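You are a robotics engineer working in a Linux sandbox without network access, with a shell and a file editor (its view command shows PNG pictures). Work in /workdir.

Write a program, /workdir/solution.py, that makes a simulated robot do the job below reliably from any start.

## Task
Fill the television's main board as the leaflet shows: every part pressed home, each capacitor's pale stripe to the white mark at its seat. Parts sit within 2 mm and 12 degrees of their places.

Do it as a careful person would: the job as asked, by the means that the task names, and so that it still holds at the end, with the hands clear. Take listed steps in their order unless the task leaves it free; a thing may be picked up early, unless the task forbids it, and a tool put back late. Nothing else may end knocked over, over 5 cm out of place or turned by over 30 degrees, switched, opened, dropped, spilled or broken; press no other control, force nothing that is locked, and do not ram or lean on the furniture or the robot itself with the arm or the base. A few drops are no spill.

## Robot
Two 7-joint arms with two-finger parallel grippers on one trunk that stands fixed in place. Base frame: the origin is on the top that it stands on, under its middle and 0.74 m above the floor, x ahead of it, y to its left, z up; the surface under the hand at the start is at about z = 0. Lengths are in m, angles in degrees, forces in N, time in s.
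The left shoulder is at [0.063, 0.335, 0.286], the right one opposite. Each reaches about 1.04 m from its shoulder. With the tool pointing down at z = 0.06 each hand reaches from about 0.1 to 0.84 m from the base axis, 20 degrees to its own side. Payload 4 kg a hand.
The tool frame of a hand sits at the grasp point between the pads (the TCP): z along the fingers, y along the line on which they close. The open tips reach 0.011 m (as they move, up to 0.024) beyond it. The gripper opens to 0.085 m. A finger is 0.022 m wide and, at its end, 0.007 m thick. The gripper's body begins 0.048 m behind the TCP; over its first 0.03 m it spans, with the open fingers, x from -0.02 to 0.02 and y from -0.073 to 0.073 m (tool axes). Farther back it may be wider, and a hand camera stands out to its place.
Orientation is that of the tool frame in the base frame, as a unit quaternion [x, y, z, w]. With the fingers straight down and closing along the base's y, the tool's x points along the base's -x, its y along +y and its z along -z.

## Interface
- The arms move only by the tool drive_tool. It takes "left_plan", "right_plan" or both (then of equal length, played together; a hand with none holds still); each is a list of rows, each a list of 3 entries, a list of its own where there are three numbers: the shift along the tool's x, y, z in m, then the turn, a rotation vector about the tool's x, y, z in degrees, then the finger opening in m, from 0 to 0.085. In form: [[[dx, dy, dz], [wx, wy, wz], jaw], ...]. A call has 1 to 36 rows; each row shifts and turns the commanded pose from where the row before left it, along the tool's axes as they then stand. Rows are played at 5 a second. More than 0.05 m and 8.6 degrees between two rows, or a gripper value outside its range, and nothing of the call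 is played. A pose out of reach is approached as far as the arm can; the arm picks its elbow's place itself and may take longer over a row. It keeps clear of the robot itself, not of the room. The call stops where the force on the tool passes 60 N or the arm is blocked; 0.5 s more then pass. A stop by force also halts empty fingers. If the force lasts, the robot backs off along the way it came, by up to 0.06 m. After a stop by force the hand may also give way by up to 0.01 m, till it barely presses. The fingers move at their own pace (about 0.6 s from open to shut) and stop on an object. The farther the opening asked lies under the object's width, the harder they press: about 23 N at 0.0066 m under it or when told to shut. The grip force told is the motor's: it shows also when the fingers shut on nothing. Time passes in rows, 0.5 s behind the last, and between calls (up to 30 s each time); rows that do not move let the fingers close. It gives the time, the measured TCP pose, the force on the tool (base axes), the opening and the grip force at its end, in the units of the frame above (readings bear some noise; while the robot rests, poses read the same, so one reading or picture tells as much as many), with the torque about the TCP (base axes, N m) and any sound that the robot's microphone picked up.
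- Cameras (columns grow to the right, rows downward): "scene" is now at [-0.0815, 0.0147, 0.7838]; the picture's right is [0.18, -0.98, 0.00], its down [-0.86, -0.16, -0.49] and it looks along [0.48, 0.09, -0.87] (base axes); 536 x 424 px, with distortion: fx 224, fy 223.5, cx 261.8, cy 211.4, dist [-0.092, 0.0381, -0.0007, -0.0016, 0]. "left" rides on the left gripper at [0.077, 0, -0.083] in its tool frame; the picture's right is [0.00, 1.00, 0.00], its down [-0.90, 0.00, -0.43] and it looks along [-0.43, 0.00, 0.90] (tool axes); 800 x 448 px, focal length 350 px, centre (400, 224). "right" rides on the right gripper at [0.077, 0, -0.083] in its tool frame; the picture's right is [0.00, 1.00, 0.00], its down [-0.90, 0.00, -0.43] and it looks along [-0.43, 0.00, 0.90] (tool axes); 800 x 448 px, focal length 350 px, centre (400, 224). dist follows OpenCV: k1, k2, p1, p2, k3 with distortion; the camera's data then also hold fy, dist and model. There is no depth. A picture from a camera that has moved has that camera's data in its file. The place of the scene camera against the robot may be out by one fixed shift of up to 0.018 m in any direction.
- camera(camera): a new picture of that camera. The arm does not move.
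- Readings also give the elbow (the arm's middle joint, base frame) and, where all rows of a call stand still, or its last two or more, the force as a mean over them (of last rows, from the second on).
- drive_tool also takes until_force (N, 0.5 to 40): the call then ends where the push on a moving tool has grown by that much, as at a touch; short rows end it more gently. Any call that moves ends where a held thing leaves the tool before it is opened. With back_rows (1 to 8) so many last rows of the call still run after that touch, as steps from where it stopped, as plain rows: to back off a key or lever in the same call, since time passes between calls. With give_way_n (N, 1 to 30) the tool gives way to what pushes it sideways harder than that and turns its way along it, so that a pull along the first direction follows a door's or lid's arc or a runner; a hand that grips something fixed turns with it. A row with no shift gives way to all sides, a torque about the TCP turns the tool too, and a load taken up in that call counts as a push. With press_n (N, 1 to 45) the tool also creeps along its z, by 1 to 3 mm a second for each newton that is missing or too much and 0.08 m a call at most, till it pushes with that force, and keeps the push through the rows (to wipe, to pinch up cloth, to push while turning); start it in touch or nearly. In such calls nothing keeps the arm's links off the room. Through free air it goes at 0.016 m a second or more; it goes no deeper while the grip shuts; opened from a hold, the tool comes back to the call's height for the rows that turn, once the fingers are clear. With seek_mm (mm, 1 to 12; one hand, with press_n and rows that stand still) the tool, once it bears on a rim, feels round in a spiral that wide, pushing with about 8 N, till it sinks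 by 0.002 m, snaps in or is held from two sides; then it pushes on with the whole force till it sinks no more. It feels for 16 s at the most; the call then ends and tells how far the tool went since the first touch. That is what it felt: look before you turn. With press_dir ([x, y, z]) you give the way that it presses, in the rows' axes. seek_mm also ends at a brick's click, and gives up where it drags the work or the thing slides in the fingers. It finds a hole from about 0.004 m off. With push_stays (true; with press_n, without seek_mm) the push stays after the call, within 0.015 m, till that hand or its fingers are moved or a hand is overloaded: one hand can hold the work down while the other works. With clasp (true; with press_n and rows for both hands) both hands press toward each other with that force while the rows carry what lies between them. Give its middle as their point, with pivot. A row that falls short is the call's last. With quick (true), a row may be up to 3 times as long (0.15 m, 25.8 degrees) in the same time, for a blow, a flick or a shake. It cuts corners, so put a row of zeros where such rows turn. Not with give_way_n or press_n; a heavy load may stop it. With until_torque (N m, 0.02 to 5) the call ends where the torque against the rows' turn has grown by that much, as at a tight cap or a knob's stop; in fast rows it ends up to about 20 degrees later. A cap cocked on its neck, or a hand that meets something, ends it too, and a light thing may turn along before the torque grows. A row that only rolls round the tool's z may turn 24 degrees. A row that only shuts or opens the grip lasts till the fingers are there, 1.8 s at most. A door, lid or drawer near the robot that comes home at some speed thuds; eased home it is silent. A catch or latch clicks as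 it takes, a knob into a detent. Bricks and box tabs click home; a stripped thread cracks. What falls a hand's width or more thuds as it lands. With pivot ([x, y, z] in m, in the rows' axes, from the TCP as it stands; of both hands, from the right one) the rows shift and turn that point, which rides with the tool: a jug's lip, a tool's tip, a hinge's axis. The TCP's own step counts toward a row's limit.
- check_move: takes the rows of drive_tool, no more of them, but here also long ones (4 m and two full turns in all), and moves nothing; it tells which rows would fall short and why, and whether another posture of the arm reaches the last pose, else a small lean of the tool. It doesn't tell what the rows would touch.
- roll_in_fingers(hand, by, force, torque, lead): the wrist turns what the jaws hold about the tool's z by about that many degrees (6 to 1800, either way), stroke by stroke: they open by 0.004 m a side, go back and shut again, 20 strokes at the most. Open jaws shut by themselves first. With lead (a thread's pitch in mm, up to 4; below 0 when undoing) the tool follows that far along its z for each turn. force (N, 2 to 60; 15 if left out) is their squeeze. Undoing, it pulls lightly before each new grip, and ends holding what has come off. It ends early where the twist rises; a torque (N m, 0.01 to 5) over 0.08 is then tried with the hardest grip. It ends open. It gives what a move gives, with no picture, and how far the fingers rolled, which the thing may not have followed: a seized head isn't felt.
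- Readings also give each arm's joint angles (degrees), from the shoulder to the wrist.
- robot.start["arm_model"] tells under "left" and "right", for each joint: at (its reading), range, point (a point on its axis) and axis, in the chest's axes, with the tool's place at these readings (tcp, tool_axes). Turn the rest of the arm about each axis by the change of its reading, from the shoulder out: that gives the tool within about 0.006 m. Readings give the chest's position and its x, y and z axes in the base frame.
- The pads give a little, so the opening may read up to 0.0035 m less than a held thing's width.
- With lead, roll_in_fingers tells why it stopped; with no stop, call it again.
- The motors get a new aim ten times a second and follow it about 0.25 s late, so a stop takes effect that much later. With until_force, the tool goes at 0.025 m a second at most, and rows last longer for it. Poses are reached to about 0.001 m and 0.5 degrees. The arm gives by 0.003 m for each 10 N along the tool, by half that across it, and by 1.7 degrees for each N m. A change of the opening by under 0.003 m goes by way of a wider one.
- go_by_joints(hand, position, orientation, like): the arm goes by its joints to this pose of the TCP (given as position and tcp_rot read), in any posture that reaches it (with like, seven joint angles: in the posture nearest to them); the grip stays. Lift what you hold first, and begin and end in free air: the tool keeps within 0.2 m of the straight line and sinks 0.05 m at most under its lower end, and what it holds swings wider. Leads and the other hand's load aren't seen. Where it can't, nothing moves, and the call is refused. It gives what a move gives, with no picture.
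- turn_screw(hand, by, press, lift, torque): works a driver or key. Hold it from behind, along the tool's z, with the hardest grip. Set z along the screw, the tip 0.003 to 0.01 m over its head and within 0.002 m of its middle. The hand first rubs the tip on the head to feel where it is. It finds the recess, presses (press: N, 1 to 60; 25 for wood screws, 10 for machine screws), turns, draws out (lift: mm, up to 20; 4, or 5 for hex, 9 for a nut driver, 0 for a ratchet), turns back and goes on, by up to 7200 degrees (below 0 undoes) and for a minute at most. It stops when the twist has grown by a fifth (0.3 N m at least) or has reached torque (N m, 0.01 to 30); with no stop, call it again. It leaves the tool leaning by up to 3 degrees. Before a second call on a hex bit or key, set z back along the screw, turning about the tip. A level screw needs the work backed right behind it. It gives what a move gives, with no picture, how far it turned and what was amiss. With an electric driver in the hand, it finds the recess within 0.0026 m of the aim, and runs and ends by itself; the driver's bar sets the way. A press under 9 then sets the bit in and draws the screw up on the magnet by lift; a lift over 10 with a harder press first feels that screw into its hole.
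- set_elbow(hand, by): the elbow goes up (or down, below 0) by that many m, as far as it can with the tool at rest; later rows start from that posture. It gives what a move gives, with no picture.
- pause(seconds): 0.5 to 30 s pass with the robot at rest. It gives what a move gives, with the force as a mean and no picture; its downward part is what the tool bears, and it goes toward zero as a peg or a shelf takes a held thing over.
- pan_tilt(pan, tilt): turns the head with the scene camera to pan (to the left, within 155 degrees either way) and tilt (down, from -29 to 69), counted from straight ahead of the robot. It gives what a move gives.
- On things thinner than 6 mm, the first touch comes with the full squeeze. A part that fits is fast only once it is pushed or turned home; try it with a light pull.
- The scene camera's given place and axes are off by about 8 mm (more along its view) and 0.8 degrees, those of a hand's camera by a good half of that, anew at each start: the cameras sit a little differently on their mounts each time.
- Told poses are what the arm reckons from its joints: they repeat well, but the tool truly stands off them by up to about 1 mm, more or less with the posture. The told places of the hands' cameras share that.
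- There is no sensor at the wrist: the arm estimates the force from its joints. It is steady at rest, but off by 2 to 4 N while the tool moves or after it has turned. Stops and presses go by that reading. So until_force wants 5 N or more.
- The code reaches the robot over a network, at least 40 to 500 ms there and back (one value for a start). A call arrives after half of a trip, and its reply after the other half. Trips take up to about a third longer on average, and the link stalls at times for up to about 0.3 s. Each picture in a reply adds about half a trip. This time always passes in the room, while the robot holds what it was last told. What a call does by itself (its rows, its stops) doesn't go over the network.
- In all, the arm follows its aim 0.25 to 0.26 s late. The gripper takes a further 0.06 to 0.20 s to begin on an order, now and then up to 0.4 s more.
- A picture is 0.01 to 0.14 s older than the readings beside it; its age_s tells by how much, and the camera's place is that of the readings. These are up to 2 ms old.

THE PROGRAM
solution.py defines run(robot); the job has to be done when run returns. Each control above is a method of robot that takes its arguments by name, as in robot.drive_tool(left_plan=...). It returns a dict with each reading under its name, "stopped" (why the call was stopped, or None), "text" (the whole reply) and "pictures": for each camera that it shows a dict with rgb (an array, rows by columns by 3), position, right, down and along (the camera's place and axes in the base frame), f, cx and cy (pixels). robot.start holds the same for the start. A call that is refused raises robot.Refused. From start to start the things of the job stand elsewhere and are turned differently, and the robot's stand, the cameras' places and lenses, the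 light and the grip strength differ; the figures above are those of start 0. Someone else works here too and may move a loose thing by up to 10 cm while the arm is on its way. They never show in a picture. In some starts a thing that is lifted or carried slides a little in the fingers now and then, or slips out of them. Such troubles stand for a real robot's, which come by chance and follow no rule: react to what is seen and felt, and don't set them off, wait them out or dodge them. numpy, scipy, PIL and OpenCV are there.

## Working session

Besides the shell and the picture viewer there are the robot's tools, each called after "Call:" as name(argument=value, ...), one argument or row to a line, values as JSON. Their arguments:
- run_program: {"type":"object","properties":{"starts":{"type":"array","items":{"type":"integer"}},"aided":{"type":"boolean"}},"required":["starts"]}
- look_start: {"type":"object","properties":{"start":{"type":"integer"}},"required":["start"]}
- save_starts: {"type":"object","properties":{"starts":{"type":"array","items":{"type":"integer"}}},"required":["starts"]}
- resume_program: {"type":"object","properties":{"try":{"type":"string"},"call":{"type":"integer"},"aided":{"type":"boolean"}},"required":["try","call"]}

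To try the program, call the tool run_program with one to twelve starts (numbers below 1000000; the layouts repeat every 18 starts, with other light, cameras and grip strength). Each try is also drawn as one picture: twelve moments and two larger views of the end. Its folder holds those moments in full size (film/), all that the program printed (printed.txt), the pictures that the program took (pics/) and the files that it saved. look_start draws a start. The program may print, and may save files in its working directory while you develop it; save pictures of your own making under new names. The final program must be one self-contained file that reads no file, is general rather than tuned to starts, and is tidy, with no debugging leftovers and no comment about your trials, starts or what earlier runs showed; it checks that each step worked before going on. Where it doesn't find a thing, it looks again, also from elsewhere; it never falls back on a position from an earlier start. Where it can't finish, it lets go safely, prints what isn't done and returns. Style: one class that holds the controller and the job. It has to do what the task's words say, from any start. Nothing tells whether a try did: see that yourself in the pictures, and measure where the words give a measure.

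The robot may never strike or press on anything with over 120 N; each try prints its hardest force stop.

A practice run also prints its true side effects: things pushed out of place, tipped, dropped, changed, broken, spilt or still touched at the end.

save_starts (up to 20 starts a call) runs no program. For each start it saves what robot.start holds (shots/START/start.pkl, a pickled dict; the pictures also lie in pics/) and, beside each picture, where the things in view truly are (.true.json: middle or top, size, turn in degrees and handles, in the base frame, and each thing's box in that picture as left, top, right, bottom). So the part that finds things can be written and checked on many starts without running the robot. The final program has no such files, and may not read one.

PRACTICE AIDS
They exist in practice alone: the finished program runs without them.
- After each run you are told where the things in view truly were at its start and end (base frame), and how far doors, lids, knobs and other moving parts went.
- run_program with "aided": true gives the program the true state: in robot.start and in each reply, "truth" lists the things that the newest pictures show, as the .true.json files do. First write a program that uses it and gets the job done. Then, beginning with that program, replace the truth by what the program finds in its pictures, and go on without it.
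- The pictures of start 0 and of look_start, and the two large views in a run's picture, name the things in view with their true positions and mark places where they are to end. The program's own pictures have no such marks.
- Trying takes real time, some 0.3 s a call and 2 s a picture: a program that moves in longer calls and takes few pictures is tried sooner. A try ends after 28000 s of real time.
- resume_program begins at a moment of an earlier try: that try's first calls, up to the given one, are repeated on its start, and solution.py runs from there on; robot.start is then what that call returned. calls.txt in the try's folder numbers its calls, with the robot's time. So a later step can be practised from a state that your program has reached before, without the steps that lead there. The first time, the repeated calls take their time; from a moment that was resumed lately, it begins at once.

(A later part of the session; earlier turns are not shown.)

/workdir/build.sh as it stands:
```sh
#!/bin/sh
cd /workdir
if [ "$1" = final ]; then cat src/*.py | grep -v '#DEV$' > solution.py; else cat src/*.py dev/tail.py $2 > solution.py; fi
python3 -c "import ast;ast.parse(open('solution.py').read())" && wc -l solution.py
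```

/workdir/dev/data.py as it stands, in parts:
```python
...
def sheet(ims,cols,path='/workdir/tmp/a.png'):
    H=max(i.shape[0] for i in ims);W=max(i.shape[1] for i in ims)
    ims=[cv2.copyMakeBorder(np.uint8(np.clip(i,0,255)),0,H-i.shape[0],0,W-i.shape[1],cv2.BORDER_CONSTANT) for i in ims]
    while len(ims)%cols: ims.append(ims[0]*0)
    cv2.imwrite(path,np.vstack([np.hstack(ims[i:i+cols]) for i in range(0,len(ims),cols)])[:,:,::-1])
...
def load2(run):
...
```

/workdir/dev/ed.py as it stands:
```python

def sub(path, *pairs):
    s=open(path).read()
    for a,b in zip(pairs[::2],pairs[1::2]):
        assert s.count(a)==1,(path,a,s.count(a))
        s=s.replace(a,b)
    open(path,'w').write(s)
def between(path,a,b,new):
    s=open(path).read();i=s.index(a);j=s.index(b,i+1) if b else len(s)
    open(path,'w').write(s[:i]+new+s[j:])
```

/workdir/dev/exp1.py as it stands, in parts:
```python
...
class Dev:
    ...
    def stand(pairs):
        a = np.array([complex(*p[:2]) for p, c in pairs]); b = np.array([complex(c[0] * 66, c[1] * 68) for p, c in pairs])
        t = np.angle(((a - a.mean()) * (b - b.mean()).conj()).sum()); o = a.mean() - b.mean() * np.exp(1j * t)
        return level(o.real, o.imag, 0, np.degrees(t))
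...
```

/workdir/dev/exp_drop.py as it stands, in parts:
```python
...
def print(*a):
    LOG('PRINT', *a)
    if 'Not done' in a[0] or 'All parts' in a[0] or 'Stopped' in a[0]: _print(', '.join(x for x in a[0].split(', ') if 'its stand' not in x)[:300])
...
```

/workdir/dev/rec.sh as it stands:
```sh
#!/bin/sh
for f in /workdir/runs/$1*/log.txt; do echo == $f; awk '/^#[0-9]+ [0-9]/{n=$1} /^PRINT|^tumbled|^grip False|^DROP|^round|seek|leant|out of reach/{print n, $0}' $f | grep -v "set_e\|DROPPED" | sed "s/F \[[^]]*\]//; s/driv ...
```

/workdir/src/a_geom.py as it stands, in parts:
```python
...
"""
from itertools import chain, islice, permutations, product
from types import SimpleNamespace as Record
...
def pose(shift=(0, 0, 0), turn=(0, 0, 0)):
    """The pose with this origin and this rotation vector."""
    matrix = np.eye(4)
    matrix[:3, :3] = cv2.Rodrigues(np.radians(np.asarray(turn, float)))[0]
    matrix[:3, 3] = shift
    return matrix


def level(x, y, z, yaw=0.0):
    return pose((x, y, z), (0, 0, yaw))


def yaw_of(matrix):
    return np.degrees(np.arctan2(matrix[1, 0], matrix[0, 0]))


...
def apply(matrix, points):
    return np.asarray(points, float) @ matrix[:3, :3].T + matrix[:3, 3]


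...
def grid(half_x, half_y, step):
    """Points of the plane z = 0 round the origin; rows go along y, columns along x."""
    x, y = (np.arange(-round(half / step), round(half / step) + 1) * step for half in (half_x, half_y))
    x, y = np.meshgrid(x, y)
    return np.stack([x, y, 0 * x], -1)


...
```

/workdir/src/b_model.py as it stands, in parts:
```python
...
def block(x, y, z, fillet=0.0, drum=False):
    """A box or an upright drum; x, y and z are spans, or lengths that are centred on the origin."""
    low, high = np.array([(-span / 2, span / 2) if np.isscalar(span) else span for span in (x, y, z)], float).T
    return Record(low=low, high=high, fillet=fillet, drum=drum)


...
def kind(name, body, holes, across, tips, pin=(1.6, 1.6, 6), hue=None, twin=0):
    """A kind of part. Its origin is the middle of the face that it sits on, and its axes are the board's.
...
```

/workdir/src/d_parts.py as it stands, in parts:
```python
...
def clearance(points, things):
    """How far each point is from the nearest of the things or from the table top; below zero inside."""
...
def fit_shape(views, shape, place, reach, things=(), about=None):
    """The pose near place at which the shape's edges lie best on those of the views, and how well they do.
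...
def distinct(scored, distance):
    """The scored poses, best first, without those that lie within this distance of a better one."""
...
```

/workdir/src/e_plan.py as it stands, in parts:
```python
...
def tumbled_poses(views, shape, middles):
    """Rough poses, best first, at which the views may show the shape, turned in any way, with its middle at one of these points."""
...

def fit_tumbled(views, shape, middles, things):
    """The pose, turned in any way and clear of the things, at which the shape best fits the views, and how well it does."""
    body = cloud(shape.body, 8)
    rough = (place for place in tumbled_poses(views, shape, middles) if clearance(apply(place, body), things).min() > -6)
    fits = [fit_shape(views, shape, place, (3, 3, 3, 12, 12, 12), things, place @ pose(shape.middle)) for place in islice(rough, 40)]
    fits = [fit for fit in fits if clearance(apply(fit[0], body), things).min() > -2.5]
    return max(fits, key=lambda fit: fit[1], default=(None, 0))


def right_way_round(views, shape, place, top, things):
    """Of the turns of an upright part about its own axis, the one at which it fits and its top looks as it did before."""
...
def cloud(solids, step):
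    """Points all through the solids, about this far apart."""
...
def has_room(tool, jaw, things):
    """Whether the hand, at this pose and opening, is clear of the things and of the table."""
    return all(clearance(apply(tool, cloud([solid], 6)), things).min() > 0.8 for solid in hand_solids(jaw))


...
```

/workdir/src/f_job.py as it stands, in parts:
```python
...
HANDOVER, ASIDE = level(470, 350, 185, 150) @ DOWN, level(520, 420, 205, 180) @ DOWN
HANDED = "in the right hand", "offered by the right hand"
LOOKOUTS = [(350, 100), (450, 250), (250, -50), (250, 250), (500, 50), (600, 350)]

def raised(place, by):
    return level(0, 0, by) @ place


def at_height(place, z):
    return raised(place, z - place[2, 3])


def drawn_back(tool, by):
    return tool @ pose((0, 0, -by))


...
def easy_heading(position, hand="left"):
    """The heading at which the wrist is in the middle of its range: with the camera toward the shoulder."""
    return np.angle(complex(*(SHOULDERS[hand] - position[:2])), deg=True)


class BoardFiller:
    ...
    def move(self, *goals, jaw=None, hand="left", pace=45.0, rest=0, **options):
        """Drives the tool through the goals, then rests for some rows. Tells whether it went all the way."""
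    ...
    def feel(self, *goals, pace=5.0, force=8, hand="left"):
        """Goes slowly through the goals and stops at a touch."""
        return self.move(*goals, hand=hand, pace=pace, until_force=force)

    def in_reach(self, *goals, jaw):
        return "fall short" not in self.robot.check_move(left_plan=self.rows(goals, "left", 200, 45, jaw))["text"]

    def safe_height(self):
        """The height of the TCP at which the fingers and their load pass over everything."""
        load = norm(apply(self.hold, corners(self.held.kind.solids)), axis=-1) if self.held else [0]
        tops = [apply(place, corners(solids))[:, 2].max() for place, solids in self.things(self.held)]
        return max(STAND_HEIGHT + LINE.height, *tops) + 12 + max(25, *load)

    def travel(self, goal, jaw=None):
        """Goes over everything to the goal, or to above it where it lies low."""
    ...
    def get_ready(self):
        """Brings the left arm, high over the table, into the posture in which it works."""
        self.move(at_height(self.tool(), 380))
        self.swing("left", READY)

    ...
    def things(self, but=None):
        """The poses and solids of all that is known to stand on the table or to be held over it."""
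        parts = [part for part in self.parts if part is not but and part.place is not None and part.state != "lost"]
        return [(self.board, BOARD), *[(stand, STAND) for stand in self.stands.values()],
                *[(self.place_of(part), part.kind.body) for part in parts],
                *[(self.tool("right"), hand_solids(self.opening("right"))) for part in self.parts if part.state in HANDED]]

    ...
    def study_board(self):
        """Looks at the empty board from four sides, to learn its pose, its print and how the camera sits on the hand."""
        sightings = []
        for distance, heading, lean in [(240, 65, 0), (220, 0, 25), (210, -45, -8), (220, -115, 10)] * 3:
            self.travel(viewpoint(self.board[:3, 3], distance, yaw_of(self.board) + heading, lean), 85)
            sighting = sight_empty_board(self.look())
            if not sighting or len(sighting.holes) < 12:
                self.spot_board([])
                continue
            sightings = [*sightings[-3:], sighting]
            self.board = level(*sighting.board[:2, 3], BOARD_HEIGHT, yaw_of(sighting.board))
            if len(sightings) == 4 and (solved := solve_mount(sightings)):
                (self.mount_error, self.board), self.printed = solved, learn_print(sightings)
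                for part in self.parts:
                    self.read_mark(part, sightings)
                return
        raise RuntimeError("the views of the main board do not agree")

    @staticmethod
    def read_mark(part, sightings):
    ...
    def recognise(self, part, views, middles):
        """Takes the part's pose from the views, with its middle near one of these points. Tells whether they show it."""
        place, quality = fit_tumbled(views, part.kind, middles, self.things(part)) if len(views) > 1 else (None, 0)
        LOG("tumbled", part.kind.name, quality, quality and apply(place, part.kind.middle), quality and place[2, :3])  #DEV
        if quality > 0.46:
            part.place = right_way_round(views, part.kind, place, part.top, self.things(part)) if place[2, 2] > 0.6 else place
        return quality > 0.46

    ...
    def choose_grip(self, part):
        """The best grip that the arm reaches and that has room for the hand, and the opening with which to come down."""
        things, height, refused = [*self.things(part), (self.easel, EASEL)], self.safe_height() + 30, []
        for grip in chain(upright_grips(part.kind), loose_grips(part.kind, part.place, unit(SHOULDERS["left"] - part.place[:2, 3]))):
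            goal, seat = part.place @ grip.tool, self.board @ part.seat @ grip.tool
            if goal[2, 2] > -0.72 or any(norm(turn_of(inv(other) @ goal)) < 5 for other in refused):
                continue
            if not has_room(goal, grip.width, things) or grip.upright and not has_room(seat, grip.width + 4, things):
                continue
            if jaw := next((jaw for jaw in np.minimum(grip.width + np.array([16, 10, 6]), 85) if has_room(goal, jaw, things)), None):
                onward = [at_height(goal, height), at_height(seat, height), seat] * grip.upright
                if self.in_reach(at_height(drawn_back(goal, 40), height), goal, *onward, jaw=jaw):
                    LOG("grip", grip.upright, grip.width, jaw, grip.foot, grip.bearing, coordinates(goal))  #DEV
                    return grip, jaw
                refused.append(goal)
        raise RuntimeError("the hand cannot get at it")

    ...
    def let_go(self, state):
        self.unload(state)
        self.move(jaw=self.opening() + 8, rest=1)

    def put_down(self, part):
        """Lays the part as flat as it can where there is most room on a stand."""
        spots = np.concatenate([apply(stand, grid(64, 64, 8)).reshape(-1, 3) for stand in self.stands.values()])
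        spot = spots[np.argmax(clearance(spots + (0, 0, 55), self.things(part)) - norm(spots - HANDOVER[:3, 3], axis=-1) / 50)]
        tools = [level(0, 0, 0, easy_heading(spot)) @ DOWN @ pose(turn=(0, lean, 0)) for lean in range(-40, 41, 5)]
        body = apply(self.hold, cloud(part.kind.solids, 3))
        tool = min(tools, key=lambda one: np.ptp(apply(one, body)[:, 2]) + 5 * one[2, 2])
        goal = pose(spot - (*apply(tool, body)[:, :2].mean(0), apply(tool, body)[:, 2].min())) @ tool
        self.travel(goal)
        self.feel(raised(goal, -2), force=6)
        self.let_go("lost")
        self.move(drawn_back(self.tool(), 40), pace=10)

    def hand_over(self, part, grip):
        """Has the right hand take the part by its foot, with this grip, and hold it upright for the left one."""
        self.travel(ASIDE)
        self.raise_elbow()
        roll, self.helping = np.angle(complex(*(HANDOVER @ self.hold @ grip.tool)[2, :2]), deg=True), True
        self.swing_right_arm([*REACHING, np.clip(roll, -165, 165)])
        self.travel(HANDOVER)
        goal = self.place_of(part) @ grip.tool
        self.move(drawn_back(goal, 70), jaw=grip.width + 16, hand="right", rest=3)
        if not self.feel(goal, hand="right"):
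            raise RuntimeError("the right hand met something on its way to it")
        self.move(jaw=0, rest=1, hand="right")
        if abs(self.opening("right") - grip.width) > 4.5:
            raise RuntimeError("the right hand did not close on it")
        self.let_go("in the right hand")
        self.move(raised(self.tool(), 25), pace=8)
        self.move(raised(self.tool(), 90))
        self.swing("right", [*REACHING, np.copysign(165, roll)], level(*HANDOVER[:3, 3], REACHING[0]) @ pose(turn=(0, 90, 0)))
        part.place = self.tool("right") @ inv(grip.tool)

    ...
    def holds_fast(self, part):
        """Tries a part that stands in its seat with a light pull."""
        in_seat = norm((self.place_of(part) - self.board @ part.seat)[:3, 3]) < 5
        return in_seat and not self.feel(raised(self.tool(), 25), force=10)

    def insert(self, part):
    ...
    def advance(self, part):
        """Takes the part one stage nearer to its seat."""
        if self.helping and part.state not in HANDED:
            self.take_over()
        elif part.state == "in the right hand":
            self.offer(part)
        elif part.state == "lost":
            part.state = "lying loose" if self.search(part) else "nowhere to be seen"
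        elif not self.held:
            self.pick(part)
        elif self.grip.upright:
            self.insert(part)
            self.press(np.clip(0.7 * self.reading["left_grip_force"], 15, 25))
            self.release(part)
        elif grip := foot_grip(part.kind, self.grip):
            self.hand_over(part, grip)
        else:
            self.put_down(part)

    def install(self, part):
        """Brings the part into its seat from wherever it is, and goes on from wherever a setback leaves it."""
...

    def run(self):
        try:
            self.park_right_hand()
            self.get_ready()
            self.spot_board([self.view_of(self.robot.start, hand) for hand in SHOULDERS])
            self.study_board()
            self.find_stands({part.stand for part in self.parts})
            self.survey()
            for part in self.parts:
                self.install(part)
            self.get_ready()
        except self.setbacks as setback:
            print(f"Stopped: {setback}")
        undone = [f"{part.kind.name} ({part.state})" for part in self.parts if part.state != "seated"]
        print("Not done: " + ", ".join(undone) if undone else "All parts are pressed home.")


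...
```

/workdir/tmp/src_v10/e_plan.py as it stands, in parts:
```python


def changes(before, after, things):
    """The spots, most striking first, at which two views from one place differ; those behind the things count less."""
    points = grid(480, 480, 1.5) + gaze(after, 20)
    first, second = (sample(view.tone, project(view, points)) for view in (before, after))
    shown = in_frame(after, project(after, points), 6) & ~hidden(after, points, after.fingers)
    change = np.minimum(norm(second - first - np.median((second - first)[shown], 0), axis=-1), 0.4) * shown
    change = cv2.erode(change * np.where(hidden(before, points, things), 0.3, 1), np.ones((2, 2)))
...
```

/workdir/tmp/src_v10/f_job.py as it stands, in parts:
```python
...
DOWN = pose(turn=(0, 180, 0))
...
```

View /workdir/tmp/a.png

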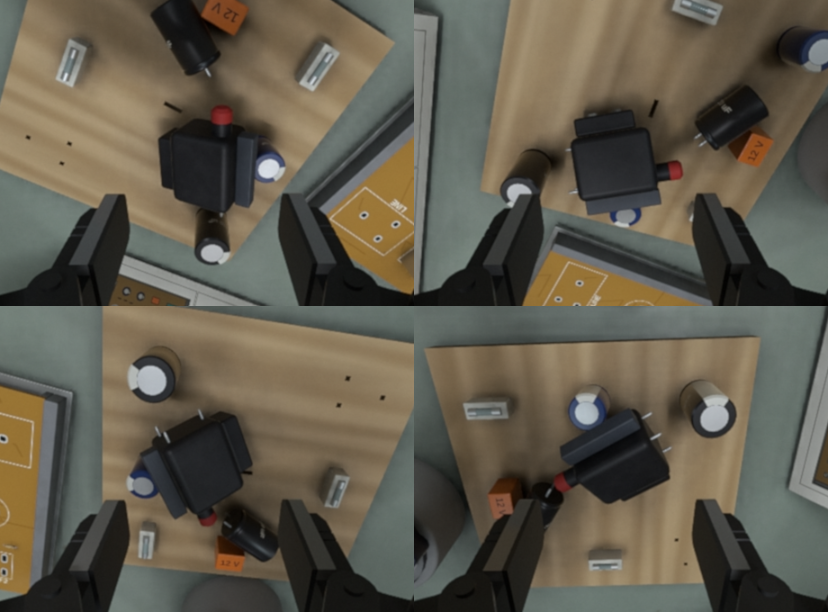

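```bash
cd /workdir && cat > tmp/e.py <<'EOF'
exec(open('dev/ed.py').read())
sub('src/d_parts.py',
'''def fit_tumbled(views, shape, middles, things):
    """The pose, turned in any way and clear of the things, at which the shape best fits the views, and how well it does."""
    body = cloud(shape.body, 8)
    rough = (place for place in tumbled_poses(views, shape, middles) if clearance(apply(place, body), things).min() > -6)
    fits = [fit_shape(views, shape, place, (3, 3, 3, 12, 12, 12), things, place @ pose(shape.middle)) for place in islice(rough, 40)]
    fits = [fit for fit in fits if clearance(apply(fit[0], body), things).min() > -2.5]
    return max(fits, key=lambda fit: fit[1], default=(None, 0))
''',
'''def fit_tumbled(views, shape, middles, things, sockets):
    """The pose, turned in any way, at which the shape best fits the views, and how well it does.

    It has to be clear of the things, but for its pins where it stands at one of the sockets.
    """
    body, whole = cloud(shape.body, 8), cloud(shape.solids, 8)

    def overlap(place):
        plugged = norm(sockets - place[:3, 3], axis=-1).min() < 6
        return -clearance(apply(place, body if plugged else whole), things).min()

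    rough = (place for place in tumbled_poses(views, shape, middles) if overlap(place) < 6)
    fits = [fit_shape(views, shape, place, (3, 3, 3, 12, 12, 12), things, place @ pose(shape.middle)) for place in islice(rough, 40)]
    return max((fit for fit in fits if overlap(fit[0]) < 2.5), key=lambda fit: fit[1], default=(None, 0))
''')
sub('src/f_job.py',
'''        place, quality = fit_tumbled(views, part.kind, middles, self.things(part)) if len(views) > 1 else (None, 0)
''',
'''        sockets = apply(self.board, part.seat[:3, 3]), apply(self.stands[part.stand], part.cell)
        place, quality = fit_tumbled(views, part.kind, middles, self.things(part), sockets) if len(views) > 1 else (None, 0)
''',
'''            if not has_room(goal, grip.width, things) or grip.upright and not has_room(seat, grip.width + 4, things):
                continue
''',
'''            onward = [at_height(goal, height), at_height(seat, height), seat] if grip.upright and not self.helping else []
            if not has_room(goal, grip.width, things) or onward and not has_room(seat, grip.width + 4, things):
                continue
''',
'''                onward = [at_height(goal, height), at_height(seat, height), seat] * grip.upright
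''','',
'jaw=grip.width + 16, hand="right"','jaw=grip.width + 24, hand="right"',
'''        return in_seat and not self.feel(raised(self.tool(), 25), force=10)
''',
'''        return in_seat and self.move(self.tool(), rest=3) and not self.feel(raised(self.tool(), 25), force=10)
''')
between('src/f_job.py','    def put_down(','    def hand_over(','''    def put_down(self, part):
        """Lays the part as flat as it can where there is most room on a stand."""
        spots = np.concatenate([apply(stand, grid(64, 64, 8)).reshape(-1, 3) for stand in self.stands.values()])
        room = clearance(spots + (0, 0, 55), self.things(part)) - norm(spots - HANDOVER[:3, 3], axis=-1) / 50
        body = apply(self.hold, cloud(part.kind.solids, 3))
        for spot in distinct(zip(room, map(pose, spots)), 30):
            tools = [level(0, 0, 0, easy_heading(spot[:3, 3])) @ DOWN @ pose(turn=(0, lean, 0)) for lean in range(-40, 41, 5)]
            tool = min(tools, key=lambda one: np.ptp(apply(one, body)[:, 2]) + 5 * one[2, 2])
            goal = spot @ inv(level(*apply(tool, body)[:, :2].mean(0), apply(tool, body)[:, 2].min())) @ tool
            if self.in_reach(at_height(goal, self.safe_height()), goal, jaw=0):
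                break
        self.travel(goal)
        self.feel(raised(goal, -2), force=6)
        self.let_go("lost")
        self.move(drawn_back(self.tool(), 40), pace=10)

''')
EOF
python3 tmp/e.py; grep -h -B3 -A1 "until_force': 10" runs/01[2-7]*/log.txt | sed "s/ \+/ /g" | cut -c1-170 | head -40
cat > tmp/t.py <<'EOF'
exec(open('dev/data.py').read())
V=load2('018_start9');v=V[11:15];j=v[-1].job;p=j.parts[5]
m=np.array([337.77,162.1,33.55])+cloud([block(30,30,40)],2.5)
t=time.time();P,q=fit_tumbled(v,p.kind,m,j.things(p),(apply(j.board,p.seat[:3,3]),apply(j.stands[p.stand],p.cell)));print(q,apply(P,p.kind.middle),P[2,:3],time.time()-t)
EOF
python3 tmp/t.py
```

```text
press 15 [0.59 0.8 5.69]
#256 494.90 drive {'left_plan': 5, 'press_n': 24, 'seek_mm': 3} [416.8 49.4 79. ] F [-0.6, 0.4, -0.2] w 34.00 41.60 q [ 36 35 -1 104 1 38 8] the left tool went since the 
press 24 [-0.01 -2.9 -0.47]
#257 496.30 drive {'left_plan': 6, 'until_force': 10} [416.3 49.6 80. ] F [-0.3, -0.4, 2.9] w 34.00 42.00 q [ 37 35 -1 104 2 38 8] stopped in row 3 (left hand): touch
#258 498.10 drive {'left_plan': 5, 'press_n': 25} [418.3 48.1 78.2] F [-2.3, 1.5, 24.1] w 34.00 42.30 q [ 36 35 -1 104 2 37 8] heard: snap
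--
pale ()
#275 554.70 drive {'left_plan': 10, 'until_force': 8} [417.1 49.3 68. ] F [-0.2, -1.9, 0.8] w 44.10 0.00 q [ 37 35 0 108 -1 31 11]
#276 556.00 drive {'left_plan': 1} [417.5 49.6 68.5] F [0.5, -2.7, 0.4] w 34.00 42.10 q [ 37 35 0 108 -1 32 11]
#277 557.40 drive {'left_plan': 6, 'until_force': 10} [417.5 49.8 70.3] F [-1.3, 1.8, 1.9] w 34.00 41.70 q [ 37 35 0 108 -1 32 11] stopped in row 3 (left hand): touch
#278 559.20 drive {'left_plan': 5, 'press_n': 25} [418. 48.8 68.1] F [-6.0, 5.4, 25.0] w 34.00 41.90 q [ 37 35 0 108 -1 32 11]Traceback (most recent call last):
  File "/workdir/tmp/e.py", line 2, in <module>
    sub('src/d_parts.py',
    ~~~^^^^^^^^^^^^^^^^^^
    '''def fit_tumbled(views, shape, middles, things):
    ^^^^^^^^^^^^^^^^^^^^^^^^^^^^^^^^^^^^^^^^^^^^^^^^^^
    ...<20 lines>...
        return max((fit for fit in fits if overlap(fit[0]) < 2.5), key=lambda fit: fit[1], default=(None, 0))
        ^^^^^^^^^^^^^^^^^^^^^^^^^^^^^^^^^^^^^^^^^^^^^^^^^^^^^^^^^^^^^^^^^^^^^^^^^^^^^^^^^^^^^^^^^^^^^^^^^^^^^
    ''')
    ^^^^
  File "<string>", line 5, in sub
AssertionError: ('src/d_parts.py', 'def fit_tumbled(views, shape, middles, things):\n    """The pose, turned in any way and clear of the things, at which the shape best fits the views, and how well it does."""\n    body = cloud(shape.body, 8)\n    rough = (place for place in tumbled_poses(views, shape, middles) if clearance(apply(place, body), things).min() > -6)\n    fits = [fit_shape(views, shape, place, (3, 3, 3, 12, 12, 12), things, place @ pose(shape.middle)) for place in islice(rough, 40)]\n    fits = [fit for fit in fits if clearance(apply(fit[0], body), things).min() > -2.5]\n    return max(fits, key=lambda fit: fit[1], default=(None, 0))\n', 0)
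Traceback (most recent call last):
  File "/workdir/tmp/t.py", line 4, in <module>
    t=time.time();P,q=fit_tumbled(v,p.kind,m,j.things(p),(apply(j.board,p.seat[:3,3]),apply(j.stands[p.stand],p.cell)));print(q,apply(P,p.kind.middle),P[2,:3],time.time()-t)
                      ~~~~~~~~~~~^^^^^^^^^^^^^^^^^^^^^^^^^^^^^^^^^^^^^^^^^^^^^^^^^^^^^^^^^^^^^^^^^^^^^^^^^^^^^^^^^^^^^^
TypeError: fit_tumbled() takes 4 positional arguments but 5 were given
```

```bash
cd /workdir && sed -i "s#sub('src/d_parts.py'#sub('src/e_plan.py'#" tmp/e.py && python3 tmp/e.py && python3 tmp/t.py
```

```text
0.6517171 [337.79 162.12  33.59] [ 0.01 -0.   -1.  ] 6.345150709152222
```

```bash
cd /workdir && ./build.sh dev dev/exp_drop.py
```

```text
1345 solution.py
```

Call:
run_program(
  starts=[3,7,9,14],
  aided=true,
)

```text
start 3: the program ran to its end; ended at 593 s after 330 calls; force stops 0; side effects: none; picture: runs/019_start3/film.png
truly, at the start (base frame, m): main board middle [0.309, 0.122, 0.015], turned -143.0 degrees; fuse carrier middle [0.129, -0.008, 0.018], turned -135.0 degrees; fuse carrier middle [0.084, -0.149, 0.018], turned -135.0 degrees; coil can middle [0.451, 0.286, 0.021], turned -135.0 degrees; coil can middle [0.546, 0.285, 0.021], turned -135.0 degrees; relay middle [0.083, -0.054, 0.021], turned -135.0 degrees; delay line middle [0.544, 0.38, 0.024], turned -135.0 degrees; short capacitor middle [0.177, -0.056, 0.025], turned -135.0 degrees; short capacitor middle [0.036, -0.101, 0.025], turned -135.0 degrees; yellow signal card middle [0.548, 0.19, 0.031], turned -135.0 degrees; blue signal card middle [0.592, 0.332, 0.031], turned -135.0 degrees; red signal card middle [0.594, 0.237, 0.031], turned -135.0 degrees; green signal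 card middle [0.5, 0.238, 0.031], turned -135.0 degrees; tall capacitor middle [0.131, -0.103, 0.03], turned -135.0 degrees; tall capacitor middle [0.226, -0.104, 0.03], turned -135.0 degrees; tuner can middle [0.498, 0.333, 0.035], turned -135.0 degrees
truly, at the end (base frame, m): main board middle [0.309, 0.122, 0.015], turned -143.0 degrees; fuse carrier middle [0.129, -0.007, 0.018], turned -135.0 degrees; fuse carrier middle [0.084, -0.149, 0.018], turned -135.0 degrees; coil can middle [0.451, 0.286, 0.021], turned -134.0 degrees; coil can middle [0.545, 0.285, 0.021], turned -135.0 degrees; relay middle [0.083, -0.054, 0.021], turned -135.0 degrees; delay line middle [0.353, 0.232, 0.031], turned 37.0 degrees; short capacitor middle [0.177, -0.056, 0.025], turned -133.0 degrees; short capacitor middle [0.036, -0.101, 0.025], turned -135.0 degrees; yellow signal card middle [0.548, 0.19, 0.031], turned -135.0 degrees; blue signal card middle [0.592, 0.332, 0.031], turned -135.0 degrees; red signal card middle [0.594, 0.237, 0.031], turned -135.0 degrees; green signal card middle [0.499, 0.238, 0.031], turned -135.0 degrees; tall capacitor middle [0.129, -0.102, 0.03], turned -135.0 degrees; tall capacitor middle [0.225, -0.103, 0.03], turned -136.0 degrees; tuner can middle [0.381, 0.187, 0.042], turned -143.0 degrees

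t 593.2 calls 330 pics 58 real 806 cpu 109

start 7: the program ran to its end; ended at 1009 s after 606 calls; force stops 0; side effects: none; picture: runs/019_start7/film.png
truly, at the start (base frame, m): main board middle [0.364, 0.133, 0.015], turned -126.0 degrees; fuse carrier middle [0.165, 0.028, 0.018], turned -135.0 degrees; fuse carrier middle [0.119, -0.114, 0.018], turned -135.0 degrees; coil can middle [0.474, 0.337, 0.021], turned -135.0 degrees; coil can middle [0.569, 0.336, 0.021], turned -135.0 degrees; relay middle [0.118, -0.019, 0.021], turned -135.0 degrees; delay line middle [0.568, 0.431, 0.024], turned -135.0 degrees; short capacitor middle [0.213, -0.021, 0.025], turned -135.0 degrees; short capacitor middle [0.071, -0.066, 0.025], turned -135.0 degrees; yellow signal card middle [0.571, 0.241, 0.031], turned -135.0 degrees; blue signal card middle [0.616, 0.383, 0.031], turned -135.0 degrees; red signal card middle [0.617, 0.288, 0.031], turned -135.0 degrees; green signal card middle [0.523, 0.289, 0.031], turned -135.0 degrees; tall capacitor middle [0.166, -0.067, 0.03], turned -135.0 degrees; tall capacitor middle [0.261, -0.069, 0.03], turned -135.0 degrees; tuner can middle [0.521, 0.384, 0.035], turned -135.0 degrees
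truly, at the end (base frame, m): main board middle [0.364, 0.133, 0.015], turned -126.0 degrees; fuse carrier middle [0.165, 0.028, 0.018], turned -135.0 degrees; fuse carrier middle [0.12, -0.114, 0.018], turned -135.0 degrees; coil can middle [0.462, 0.349, 0.02], turned -132.0 degrees; coil can middle [0.568, 0.336, 0.021], turned -135.0 degrees; relay middle [0.118, -0.019, 0.021], turned -135.0 degrees; delay line middle [0.374, 0.25, 0.031], turned -126.0 degrees; short capacitor middle [0.213, -0.021, 0.025], turned -135.0 degrees; short capacitor middle [0.071, -0.066, 0.025], turned -135.0 degrees; yellow signal card middle [0.57, 0.241, 0.031], turned -135.0 degrees; blue signal card middle [0.615, 0.383, 0.031], turned -135.0 degrees; red signal card middle [0.617, 0.288, 0.031], turned -135.0 degrees; green signal card middle [0.513, 0.278, 0.032], turned -135.0 degrees; tall capacitor middle [0.137, -0.047, 0.025], turned -117.0 degrees; tall capacitor middle [0.261, -0.069, 0.03], turned -135.0 degrees; tuner can middle [0.414, 0.216, 0.042], turned -126.0 degrees
heat sink (nowhere to be seen)
t 1009.1 calls 606 pics 98 real 1335 cpu 298

start 9: the program ran to its end; ended at 705 s after 451 calls; force stops 0; side effects: none; picture: runs/019_start9/film.png
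truly, at the start (base frame, m): main board middle [0.325, 0.026, 0.015], turned -129.0 degrees; fuse carrier middle [0.094, -0.043, 0.018], turned -135.0 degrees; fuse carrier middle [0.049, -0.185, 0.018], turned -135.0 degrees; coil can middle [0.417, 0.261, 0.021], turned -142.0 degrees; coil can middle [0.511, 0.249, 0.021], turned -142.0 degrees; relay middle [0.047, -0.09, 0.021], turned -135.0 degrees; delay line middle [0.521, 0.343, 0.024], turned -142.0 degrees; short capacitor middle [0.142, -0.091, 0.025], turned -135.0 degrees; short capacitor middle [0.001, -0.136, 0.025], turned -135.0 degrees; yellow signal card middle [0.502, 0.155, 0.031], turned -142.0 degrees; blue signal card middle [0.563, 0.29, 0.031], turned -142.0 degrees; red signal card middle [0.553, 0.196, 0.031], turned -142.0 degrees; green signal card middle [0.459, 0.208, 0.031], turned -142.0 degrees; tall capacitor middle [0.095, -0.138, 0.03], turned -135.0 degrees; tall capacitor middle [0.19, -0.139, 0.03], turned -135.0 degrees; tuner can middle [0.469, 0.302, 0.035], turned -142.0 degrees
truly, at the end (base frame, m): main board middle [0.325, 0.026, 0.015], turned -129.0 degrees; fuse carrier middle [0.094, -0.042, 0.018], turned -135.0 degrees; fuse carrier middle [0.049, -0.184, 0.018], turned -135.0 degrees; coil can middle [0.416, 0.261, 0.021], turned -141.0 degrees; coil can middle [0.51, 0.249, 0.021], turned -141.0 degrees; relay middle [0.047, -0.089, 0.021], turned -135.0 degrees; delay line middle [0.339, 0.143, 0.031], turned 51.0 degrees; short capacitor middle [0.142, -0.09, 0.025], turned -135.0 degrees; short capacitor middle [0.001, -0.136, 0.025], turned -135.0 degrees; yellow signal card middle [0.501, 0.154, 0.031], turned -141.0 degrees; blue signal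 card middle [0.562, 0.291, 0.031], turned -142.0 degrees; red signal card middle [0.553, 0.196, 0.031], turned -141.0 degrees; green signal card middle [0.459, 0.208, 0.031], turned -141.0 degrees; tall capacitor middle [0.095, -0.137, 0.03], turned -135.0 degrees; tall capacitor middle [0.19, -0.139, 0.03], turned -135.0 degrees; tuner can middle [0.378, 0.106, 0.042], turned -129.0 degrees

t 705.0 calls 451 pics 73 real 975 cpu 142

start 14: the program ran to its end; ended at 1066 s after 609 calls; force stops 0; side effects: none; picture: runs/019_start14/film.png
truly, at the start (base frame, m): main board middle [0.343, 0.168, 0.015], turned -139.0 degrees; fuse carrier middle [0.168, 0.021, 0.018], turned -134.0 degrees; fuse carrier middle [0.127, -0.121, 0.018], turned -134.0 degrees; coil can middle [0.483, 0.326, 0.021], turned -136.0 degrees; coil can middle [0.578, 0.323, 0.021], turned -136.0 degrees; relay middle [0.123, -0.027, 0.021], turned -134.0 degrees; delay line middle [0.579, 0.418, 0.024], turned -136.0 degrees; short capacitor middle [0.218, -0.026, 0.025], turned -134.0 degrees; short capacitor middle [0.077, -0.074, 0.025], turned -134.0 degrees; yellow signal card middle [0.578, 0.228, 0.031], turned -136.0 degrees; blue signal card middle [0.626, 0.369, 0.031], turned -136.0 degrees; red signal card middle [0.625, 0.274, 0.031], turned -136.0 degrees; green signal card middle [0.531, 0.277, 0.031], turned -136.0 degrees; tall capacitor middle [0.172, -0.074, 0.03], turned -134.0 degrees; tall capacitor middle [0.267, -0.073, 0.03], turned -134.0 degrees; tuner can middle [0.531, 0.372, 0.035], turned -136.0 degrees
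truly, at the end (base frame, m): main board middle [0.343, 0.168, 0.015], turned -139.0 degrees; fuse carrier middle [0.168, 0.022, 0.018], turned -134.0 degrees; fuse carrier middle [0.126, -0.12, 0.018], turned -134.0 degrees; coil can middle [0.483, 0.326, 0.021], turned -136.0 degrees; coil can middle [0.578, 0.323, 0.021], turned -136.0 degrees; relay middle [0.122, -0.026, 0.021], turned -134.0 degrees; delay line middle [0.377, 0.28, 0.031], turned 41.0 degrees; short capacitor middle [0.217, -0.025, 0.025], turned -134.0 degrees; short capacitor middle [0.077, -0.073, 0.025], turned -134.0 degrees; yellow signal card middle [0.573, 0.223, 0.031], turned -136.0 degrees; blue signal card middle [0.625, 0.368, 0.031], turned -136.0 degrees; red signal card middle [0.621, 0.269, 0.031], turned -136.0 degrees; green signal card middle [0.525, 0.273, 0.031], turned -136.0 degrees; tall capacitor middle [0.172, -0.073, 0.03], turned -134.0 degrees; tall capacitor middle [0.266, -0.072, 0.03], turned -134.0 degrees; tuner can middle [0.522, 0.364, 0.04], turned -136.0 degrees
tuner can (nowhere to be seen)
t 1066.3 calls 609 pics 101 real 1364 cpu 258
```

```bash
cd /workdir && dev/rec.sh 019 110 | grep -v "round\|Not done"
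```

```text
== /workdir/runs/019_start14/log.txt
#30 DROP 5
#60 tumbled delay line 0.65 [454.34 410.49 3.94] [0.01 1. 0.01]
#60 grip False 36.70 52.70 15.55 14 [454.32 423.35 25.99 90.8 -0.01 0.43]
#101 tumbled delay line 0.66 [477.89 364.34 199.43] [ 0.01 -0.01 1. ]
#129 DROP 14
#160 tumbled heat sink 0.66 [560.72 266.24 20.25] [0.01 1. 0. ]
#160 grip False 44.20 60.20 -7.00 36 [570.67 275.84 45.01 44.31 0.14 0.14]
#196 tumbled heat sink 0.64 [644.07 305.23 19.65] [0.01 1. 0.01]
#196 grip False 34.00 50.00 -0.18 124 [641.5 313.6 39.24 -74.81 -14.26 -4.73]
#232 tumbled heat sink 0.60 [654.42 309.47 20.01] [-0.01 1. -0. ]
#232 grip False 34.00 44.00 16.62 88 [648.79 309.52 42.16 -2.61 0.52 -0.02]
#274 tumbled heat sink 0.58 [482.14 361.78 214.35] [ 0.01 -0. 1. ]
#303 DROP 15
#331 tumbled tuner can 0.32 [475.89 294.55 66.74] [ 0.05 -0.38 0.92]
#359 tumbled tuner can 0.26 [512.59 352.51 46.29] [-0.21 -0.22 0.95]
#386 tumbled tuner can 0.29 [519.94 363.64 52.04] [ 0.96 -0.05 -0.29]
#411 tumbled tuner can 0.36 [425.94 188.75 62.92] [-0.4 -0.05 0.92]
#441 tumbled tuner can 0.31 [500.37 257.55 48.88] [-0.04 -0.77 -0.64]
#468 tumbled tuner can 0 0 0
#493 tumbled tuner can 0.33 [609.43 243.25 19.58] [-0.03 -1. 0.01]
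#523 tumbled tuner can 0.28 [516.38 374.31 74.79] [0.15 0.43 0.89]
#548 tumbled tuner can 0.29 [385.04 261.99 42.32] [-0.13 0.93 0.34]
#558 DROP 16
#588 tumbled line transformer 0.57 [268.94 -4.58 39.81] [0.51 0.16 0.85]
== /workdir/runs/019_start3/log.txt
#31 DROP 5
#59 tumbled delay line 0.68 [352.75 232.94 39.53] [-0. -0.01 1. ]
#83 DROP 14
#113 tumbled heat sink 0.57 [315.34 58.42 48.51] [ 0.01 -0. 1. ]
#135 DROP 15
#165 tumbled tuner can 0.59 [368.98 145.02 34.87] [-0.01 -0.97 0.24]
#165 grip False 57.90 73.90 15.18 147 [371.13 142.07 41.57 -52.77 0.35 -0.46]
#208 tumbled tuner can 0.53 [479.01 364.34 212.65] [-0.01 0.02 1. ]
#236 DROP 16
#266 tumbled line transformer 0.54 [167.09 -92.5 29.11] [-0.01 1. -0.02]
#266 grip False 39.60 55.60 16.18 17 [170.29 -94.53 64.35 -27.71 0.45 -0.24]
#307 tumbled line transformer 0.59 [478.68 365.46 220.03] [0.03 0. 1. ]
== /workdir/runs/019_start7/log.txt
#30 DROP 5
#58 tumbled delay line 0.71 [364.27 235.37 37.64] [-1. -0. -0.]
#58 grip False 8.90 24.90 14.50 160 [355.15 227.8 44.95 39.62 0.11 0.09]
#100 tumbled delay line 0.69 [478.58 363.11 201.29] [0.01 0.02 1. ]
#129 DROP 14
#159 tumbled heat sink 0.44 [500.61 224.39 20.47] [1. 0.06 0.06]
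#186 tumbled heat sink 0.38 [520.37 222.93 12.16] [0.41 0.9 0.16]
#211 tumbled heat sink 0 0 0
#239 tumbled heat sink 0.41 [438.2 166.8 45.8] [-0.67 0.72 0.19]
#268 tumbled heat sink 0.18 [550.88 422.29 30.81] [-0.92 0.38 0.03]
#293 tumbled heat sink 0.32 [414.82 208.83 69.61] [ 0.68 -0.17 0.71]
#323 tumbled heat sink 0 0 0
#350 tumbled heat sink 0.26 [519.11 384.78 69.41] [0.87 0.33 0.36]
#377 tumbled heat sink 0.12 [478.4 508.48 71.24] [ 0.34 -0.01 0.94]
#386 DROP 15
#414 tumbled tuner can 0.40 [509.43 276.99 43.29] [ 0.96 0.28 -0.1 ]
#440 tumbled tuner can 0.50 [499.2 314.97 28.94] [-0.09 0.97 0.22]
#440 grip False 57.90 73.90 15.60 145 [501.19 311.81 36.2 -68.36 -1.98 4.99]
#482 tumbled tuner can 0.60 [478.93 365.02 210.35] [0. 0.01 1. ]
#511 DROP 16
#541 tumbled line transformer 0.57 [195.23 -71.9 29.4 ] [-0.02 1. 0. ]
#541 grip False 39.60 55.60 20.73 11 [194.85 -72.59 64.83 -29.24 1.11 -0.62]
#584 tumbled line transformer 0.63 [478.4 363.12 217.45] [0.01 0.01 1. ]
== /workdir/runs/019_start9/log.txt
#29 DROP 5
#57 tumbled delay line 0.68 [361.35 233.4 4.05] [-0. 1. -0.03]
#57 grip False 27.40 43.40 -7.00 24 [361.53 232.79 27.1 16.87 1.52 0.46]
#93 tumbled delay line 0.70 [522.41 339.66 17.12] [ 0.01 1. -0. ]
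#93 grip False 36.70 52.70 14.41 32 [522.5 351.49 36.79 -89.4 -0.01 0.62]
#135 tumbled delay line 0.68 [478.16 364.78 200.38] [-0. -0.02 1. ]
#164 DROP 14
#194 tumbled heat sink 0.67 [588.66 252.01 20.27] [ 0. 1. -0.]
#194 grip False 34.00 50.00 16.64 132 [586.08 257.01 39.42 -62.5 -0.03 0.05]
#235 tumbled heat sink 0.61 [482.73 361.65 212.05] [0.01 0. 1. ]
#265 DROP 15
#295 tumbled tuner can 0.56 [376.03 194.04 20.86] [ 0.46 0.89 -0.02]
#295 grip False 39.00 55.00 -7.00 54 [381.02 191.49 40.96 48.49 10.49 -10.78]
#332 tumbled tuner can 0.61 [484.7 304.75 20.53] [ 0. 1. -0.]
#332 grip False 57.90 73.90 14.25 84 [484.69 304.76 35.6 86.9 -0. -0.05]
#373 tumbled tuner can 0.60 [478.69 364.62 211.04] [0.01 0.01 1. ]
#405 DROP 16
#433 tumbled line transformer 0.59 [308.78 -85.64 56.81] [-0.05 -0.04 1. ]
```

```bash
cd /workdir && grep "^spot" runs/019_start14/log.txt | tail -11 | head -4; grep "^spot" runs/019_start7/log.txt | sed -n 2,4p; cat > tmp/t.py <<'EOF'
exec(open('dev/data.py').read())
ims=[]
for run,a,b in (('019_start14',333,361),('019_start7',131,161)):
    V=[v for v in load2(run) if a<=v.n<=b][-4:]
    ims+=[v.rgb8[110:340,285:515] for v in V]
sheet(ims,4)
EOF
python3 tmp/t.py
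```

```text
spot [654.53 309.34  20.  ]
spot [498.51 346.91  20.  ]
spot [522.28 362.14  20.  ]
spot [552.51 372.41  20.  ]
spot [507.94 234.24  20.  ]
spot [542.68 218.92  20.  ]
spot [656.44 315.24  20.  ]
```

View /workdir/tmp/a.png

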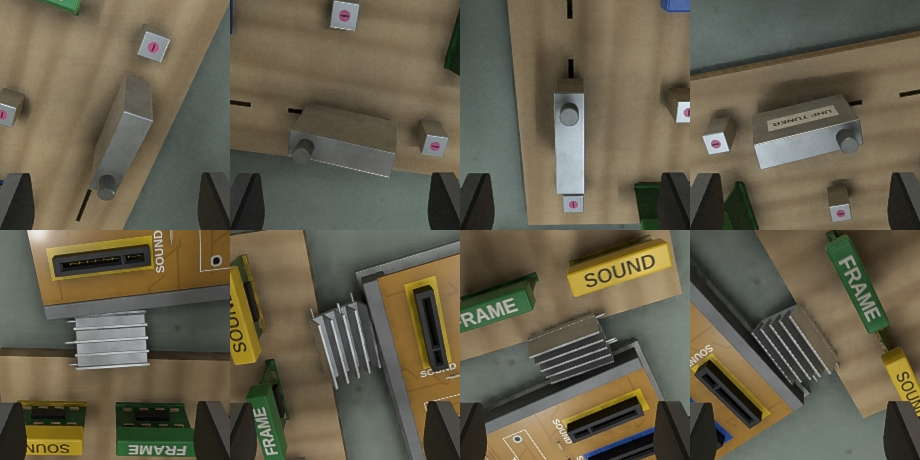

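```bash
cd /workdir && cat > tmp/t.py <<'EOF'
exec(open('dev/data.py').read())
for run,a,b,k,spot in (('019_start14',333,361,15,(522.28,362.14,20)),('019_start7',131,161,14,(507.94,234.24,20))):
    A=load2(run);V=[v for v in A if a<=v.n<=b][-4:];j=V[-1].job;p=j.parts[k];spot=np.array(spot)
    eye=[v for v in A if v.n<a+3 and v.camera[2,3]>400][-1].camera[:3,3]
    spread = grid(*[10 + p.kind.height / 4] * 2, 2).reshape(-1, 3)
    m=np.concatenate([eye + (spot - eye) * (z - eye[2]) / (spot - eye)[2] + spread for z in range(4, 72, 3)])
    print(eye,[ (t['centre'],t['yaw'],t['tilt']) for t in V[0].truth if t['name']==p.kind.name], j.stands[0][:3,3],yaw_of(j.stands[0]))
    R=tumbled_poses(V,p.kind,m);T=j.things(p)
    for P in R[:6]:
        F,q=fit_shape(V,p.kind,P,(3,3,3,12,12,12),T,P@pose(p.kind.middle))
        print(apply(P,p.kind.middle),P[2,:3],'->',round(q,2),apply(F,p.kind.middle),F[2,:3],[ (i,round(c,1)) for i,t in enumerate(T) if (c:=float(clearance(apply(F,cloud(p.kind.solids,8)),[t]).min()))<-1][:3])
EOF
python3 tmp/t.py
```

```text
[458.05  36.2  487.11] [([0.522, 0.364, 0.04], -136.0, 9)] [575.65 321.92  13.  ] -136.0088510905308
[519.12 364.09  43.  ] [0.38 0.   0.93] -> 0.53 [520.58 364.41  42.34] [ 0.16 -0.    0.99] [(2, -5.4)]
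[516.77 362.46  31.  ] [-0.38  0.   -0.93] -> 0.45 [519.24 363.15  30.84] [-0.16 -0.   -0.99] [(2, -4.6)]
[520.77 366.46  31.  ] [ 0.  0. -1.] -> 0.45 [519.3  363.2   30.89] [-0.16 -0.   -0.99] [(2, -4.6)]
[514.77 360.46  31.  ] [ 0.38  0.   -0.93] -> 0.44 [519.19 363.12  30.8 ] [ 0.16  0.   -0.99] [(2, -5.1)]
[520.77 366.46  31.  ] [ 0.  0. -1.] -> 0.45 [519.3  363.22  30.84] [ 0.16  0.   -0.99] [(2, -4.9)]
[519.12 364.09  43.  ] [0. 0. 1.] -> 0.4 [520.65 364.48  42.14] [-0.16  0.    0.99] [(2, -5.7)]
[504.34  27.72 485.03] [] [568.63 335.25  12.96] -135.05974923494952
[506.02 234.68  10.  ] [-0.38  0.93 -0.  ] -> 0.56 [507.32 234.     9.69] [-0.43  0.9  -0.03] [(0, -2.9)]
[499.92 223.35  22.  ] [ 0.38  0.93 -0.  ] -> 0.41 [500.23 224.36  22.99] [0.41 0.91 0.1 ] [(0, -1.7)]
[497.99 223.35  13.  ] [0.35 0.87 0.35] -> 0.43 [495.28 221.65  11.05] [0.31 0.94 0.16] [(0, -9.4), (1, -1.2), (2, -1.2)]
[499.92 223.35  22.  ] [-0.38  0.93 -0.  ] -> 0.41 [500.23 224.31  22.91] [-0.41  0.91 -0.1 ] []
[497.99 223.35  13.  ] [-0.35  0.87 -0.35] -> 0.36 [497.48 224.59  16.82] [-0.48  0.77 -0.41] [(0, -5.6), (1, -2.8), (2, -2.8)]
[500.02 226.68  10.  ] [ 0.38  0.93 -0.  ] -> 0.51 [502.7 228.3   6.1] [0.43 0.9  0.03] [(0, -8.6), (1, -4.7), (2, -4.7)]
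```

```bash
cd /workdir && cat > tmp/e.py <<'EOF'
exec(open('dev/ed.py').read())
between('src/e_plan.py','def fit_tumbled(','def right_way_round(','''def fit_tumbled(views, shape, middles, things, sockets):
    """The pose, turned in any way and clear of the things, at which the shape best fits the views, and how well it does.

    Pins that would stick in something speak against a pose, unless it is at one of the sockets.
    """
    body, whole = cloud(shape.body, 8), cloud(shape.solids, 8)

    def overlap(place, points):
        return -clearance(apply(place, points), things).min(initial=0)

    def merit(fit):
        return fit[1] - 0.012 * overlap(fit[0], body if norm(sockets - fit[0][:3, 3], axis=-1).min() < 6 else whole)

    rough = (place for place in tumbled_poses(views, shape, middles) if overlap(place, body) < 7)
    fits = [fit_shape(views, shape, place, (3, 3, 3, 12, 12, 12), things, place @ pose(shape.middle)) for place in islice(rough, 40)]
    return max((fit for fit in fits if overlap(fit[0], body) < 4), key=merit, default=(None, 0))


''')
EOF
python3 tmp/e.py; cat > tmp/t.py <<'EOF'
exec(open('dev/data.py').read())
for run,a,b,k,c in (('019_start14',333,361,15,(520,364,40)),('019_start7',131,161,14,(505,230,15)),('018_start9',40,58,5,(337.77,162.1,33.55))):
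    V=[v for v in load2(run) if a<=v.n<=b][-4:];j=V[-1].job;p=j.parts[k]
    P,q=fit_tumbled(V,p.kind,np.array(c)+cloud([block(40,40,40)],2.5),j.things(p),(apply(j.board,p.seat[:3,3]),apply(j.stands[p.stand],p.cell)));print(q,apply(P,p.kind.middle),P[2,:3])
EOF
python3 tmp/t.py; ./build.sh dev
```

```text
0.52792543 [520.59 364.4   42.31] [ 0.16 -0.    0.99]
0.5660014 [507.37 233.97   9.64] [-0.43  0.9  -0.03]
0.65121526 [337.77 162.09  33.54] [-0.01 -0.   -1.  ]
1324 solution.py
```

```bash
cd /workdir && cat > tmp/e.py <<'EOF'
exec(open('dev/ed.py').read())
sub('src/f_job.py',
'''        self.travel(goal)
        self.feel(raised(goal, -2), force=6)
        self.let_go("lost")
        self.move(drawn_back(self.tool(), 40), pace=10)
''','''        self.travel(goal)
        self.set_down(raised(goal, -2))
''',
'''    def put_down(self, part):
''','''    def set_down(self, goal):
        """Lowers the load toward the goal till it touches something, and leaves it there."""
        self.feel(goal, force=6)
        self.let_go("lost")
        self.move(drawn_back(self.tool(), 40), pace=10)

    def put_down(self, part):
''',
'''        elif part.state == "lost":
''','''        elif part.state in MISSING:
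''',
'''part.place is not None and part.state != "lost"]''','''part.place is not None and part.state not in MISSING]''',
'''HANDED = "in the right hand", "offered by the right hand"
''','''HANDED, MISSING = ("in the right hand", "offered by the right hand"), ("lost", "nowhere to be seen")
''',
'''            for part in self.parts:
                self.install(part)
            self.get_ready()
        except self.setbacks as setback:
            print(f"Stopped: {setback}")
''','''            for part in 2 * self.parts:
                if part.state != "seated":
                    self.install(part)
        except self.setbacks as setback:
            print(f"Stopped: {setback}")
        with suppress(*self.setbacks):
            if self.held:
                self.set_down(at_height(self.tool(), 10))
            self.get_ready()
''',
'''    def run(self):
''','''    def run(self):
        """Finds the work and installs the parts in turn; those that did not go in are tried once more at the end."""
''')
sub('src/a_geom.py','from itertools','from contextlib import suppress\nfrom itertools')
EOF
python3 tmp/e.py; ./build.sh final; python3 -m pyflakes solution.py 2>&1 | head; python3 - <<'EOF'
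import ast,re
s=open('/workdir/solution.py').read();t=ast.parse(s)
names=[n.name for n in ast.walk(t) if isinstance(n,ast.FunctionDef)]+[x.id for n in t.body if isinstance(n,ast.Assign) for x in ast.walk(n.targets[0]) if isinstance(x,ast.Name)]+[a.asname or a.name for n in t.body if isinstance(n,(ast.Import,ast.ImportFrom)) for a in n.names]
print([n for n in names if len(re.findall(r'\b'+n+r'\b',s))<2], max(map(len,s.split('\n'))))
EOF
./build.sh dev
```

```text
1282 solution.py
python3.13: No module named pyflakes
['__init__'] 137
1334 solution.py
```

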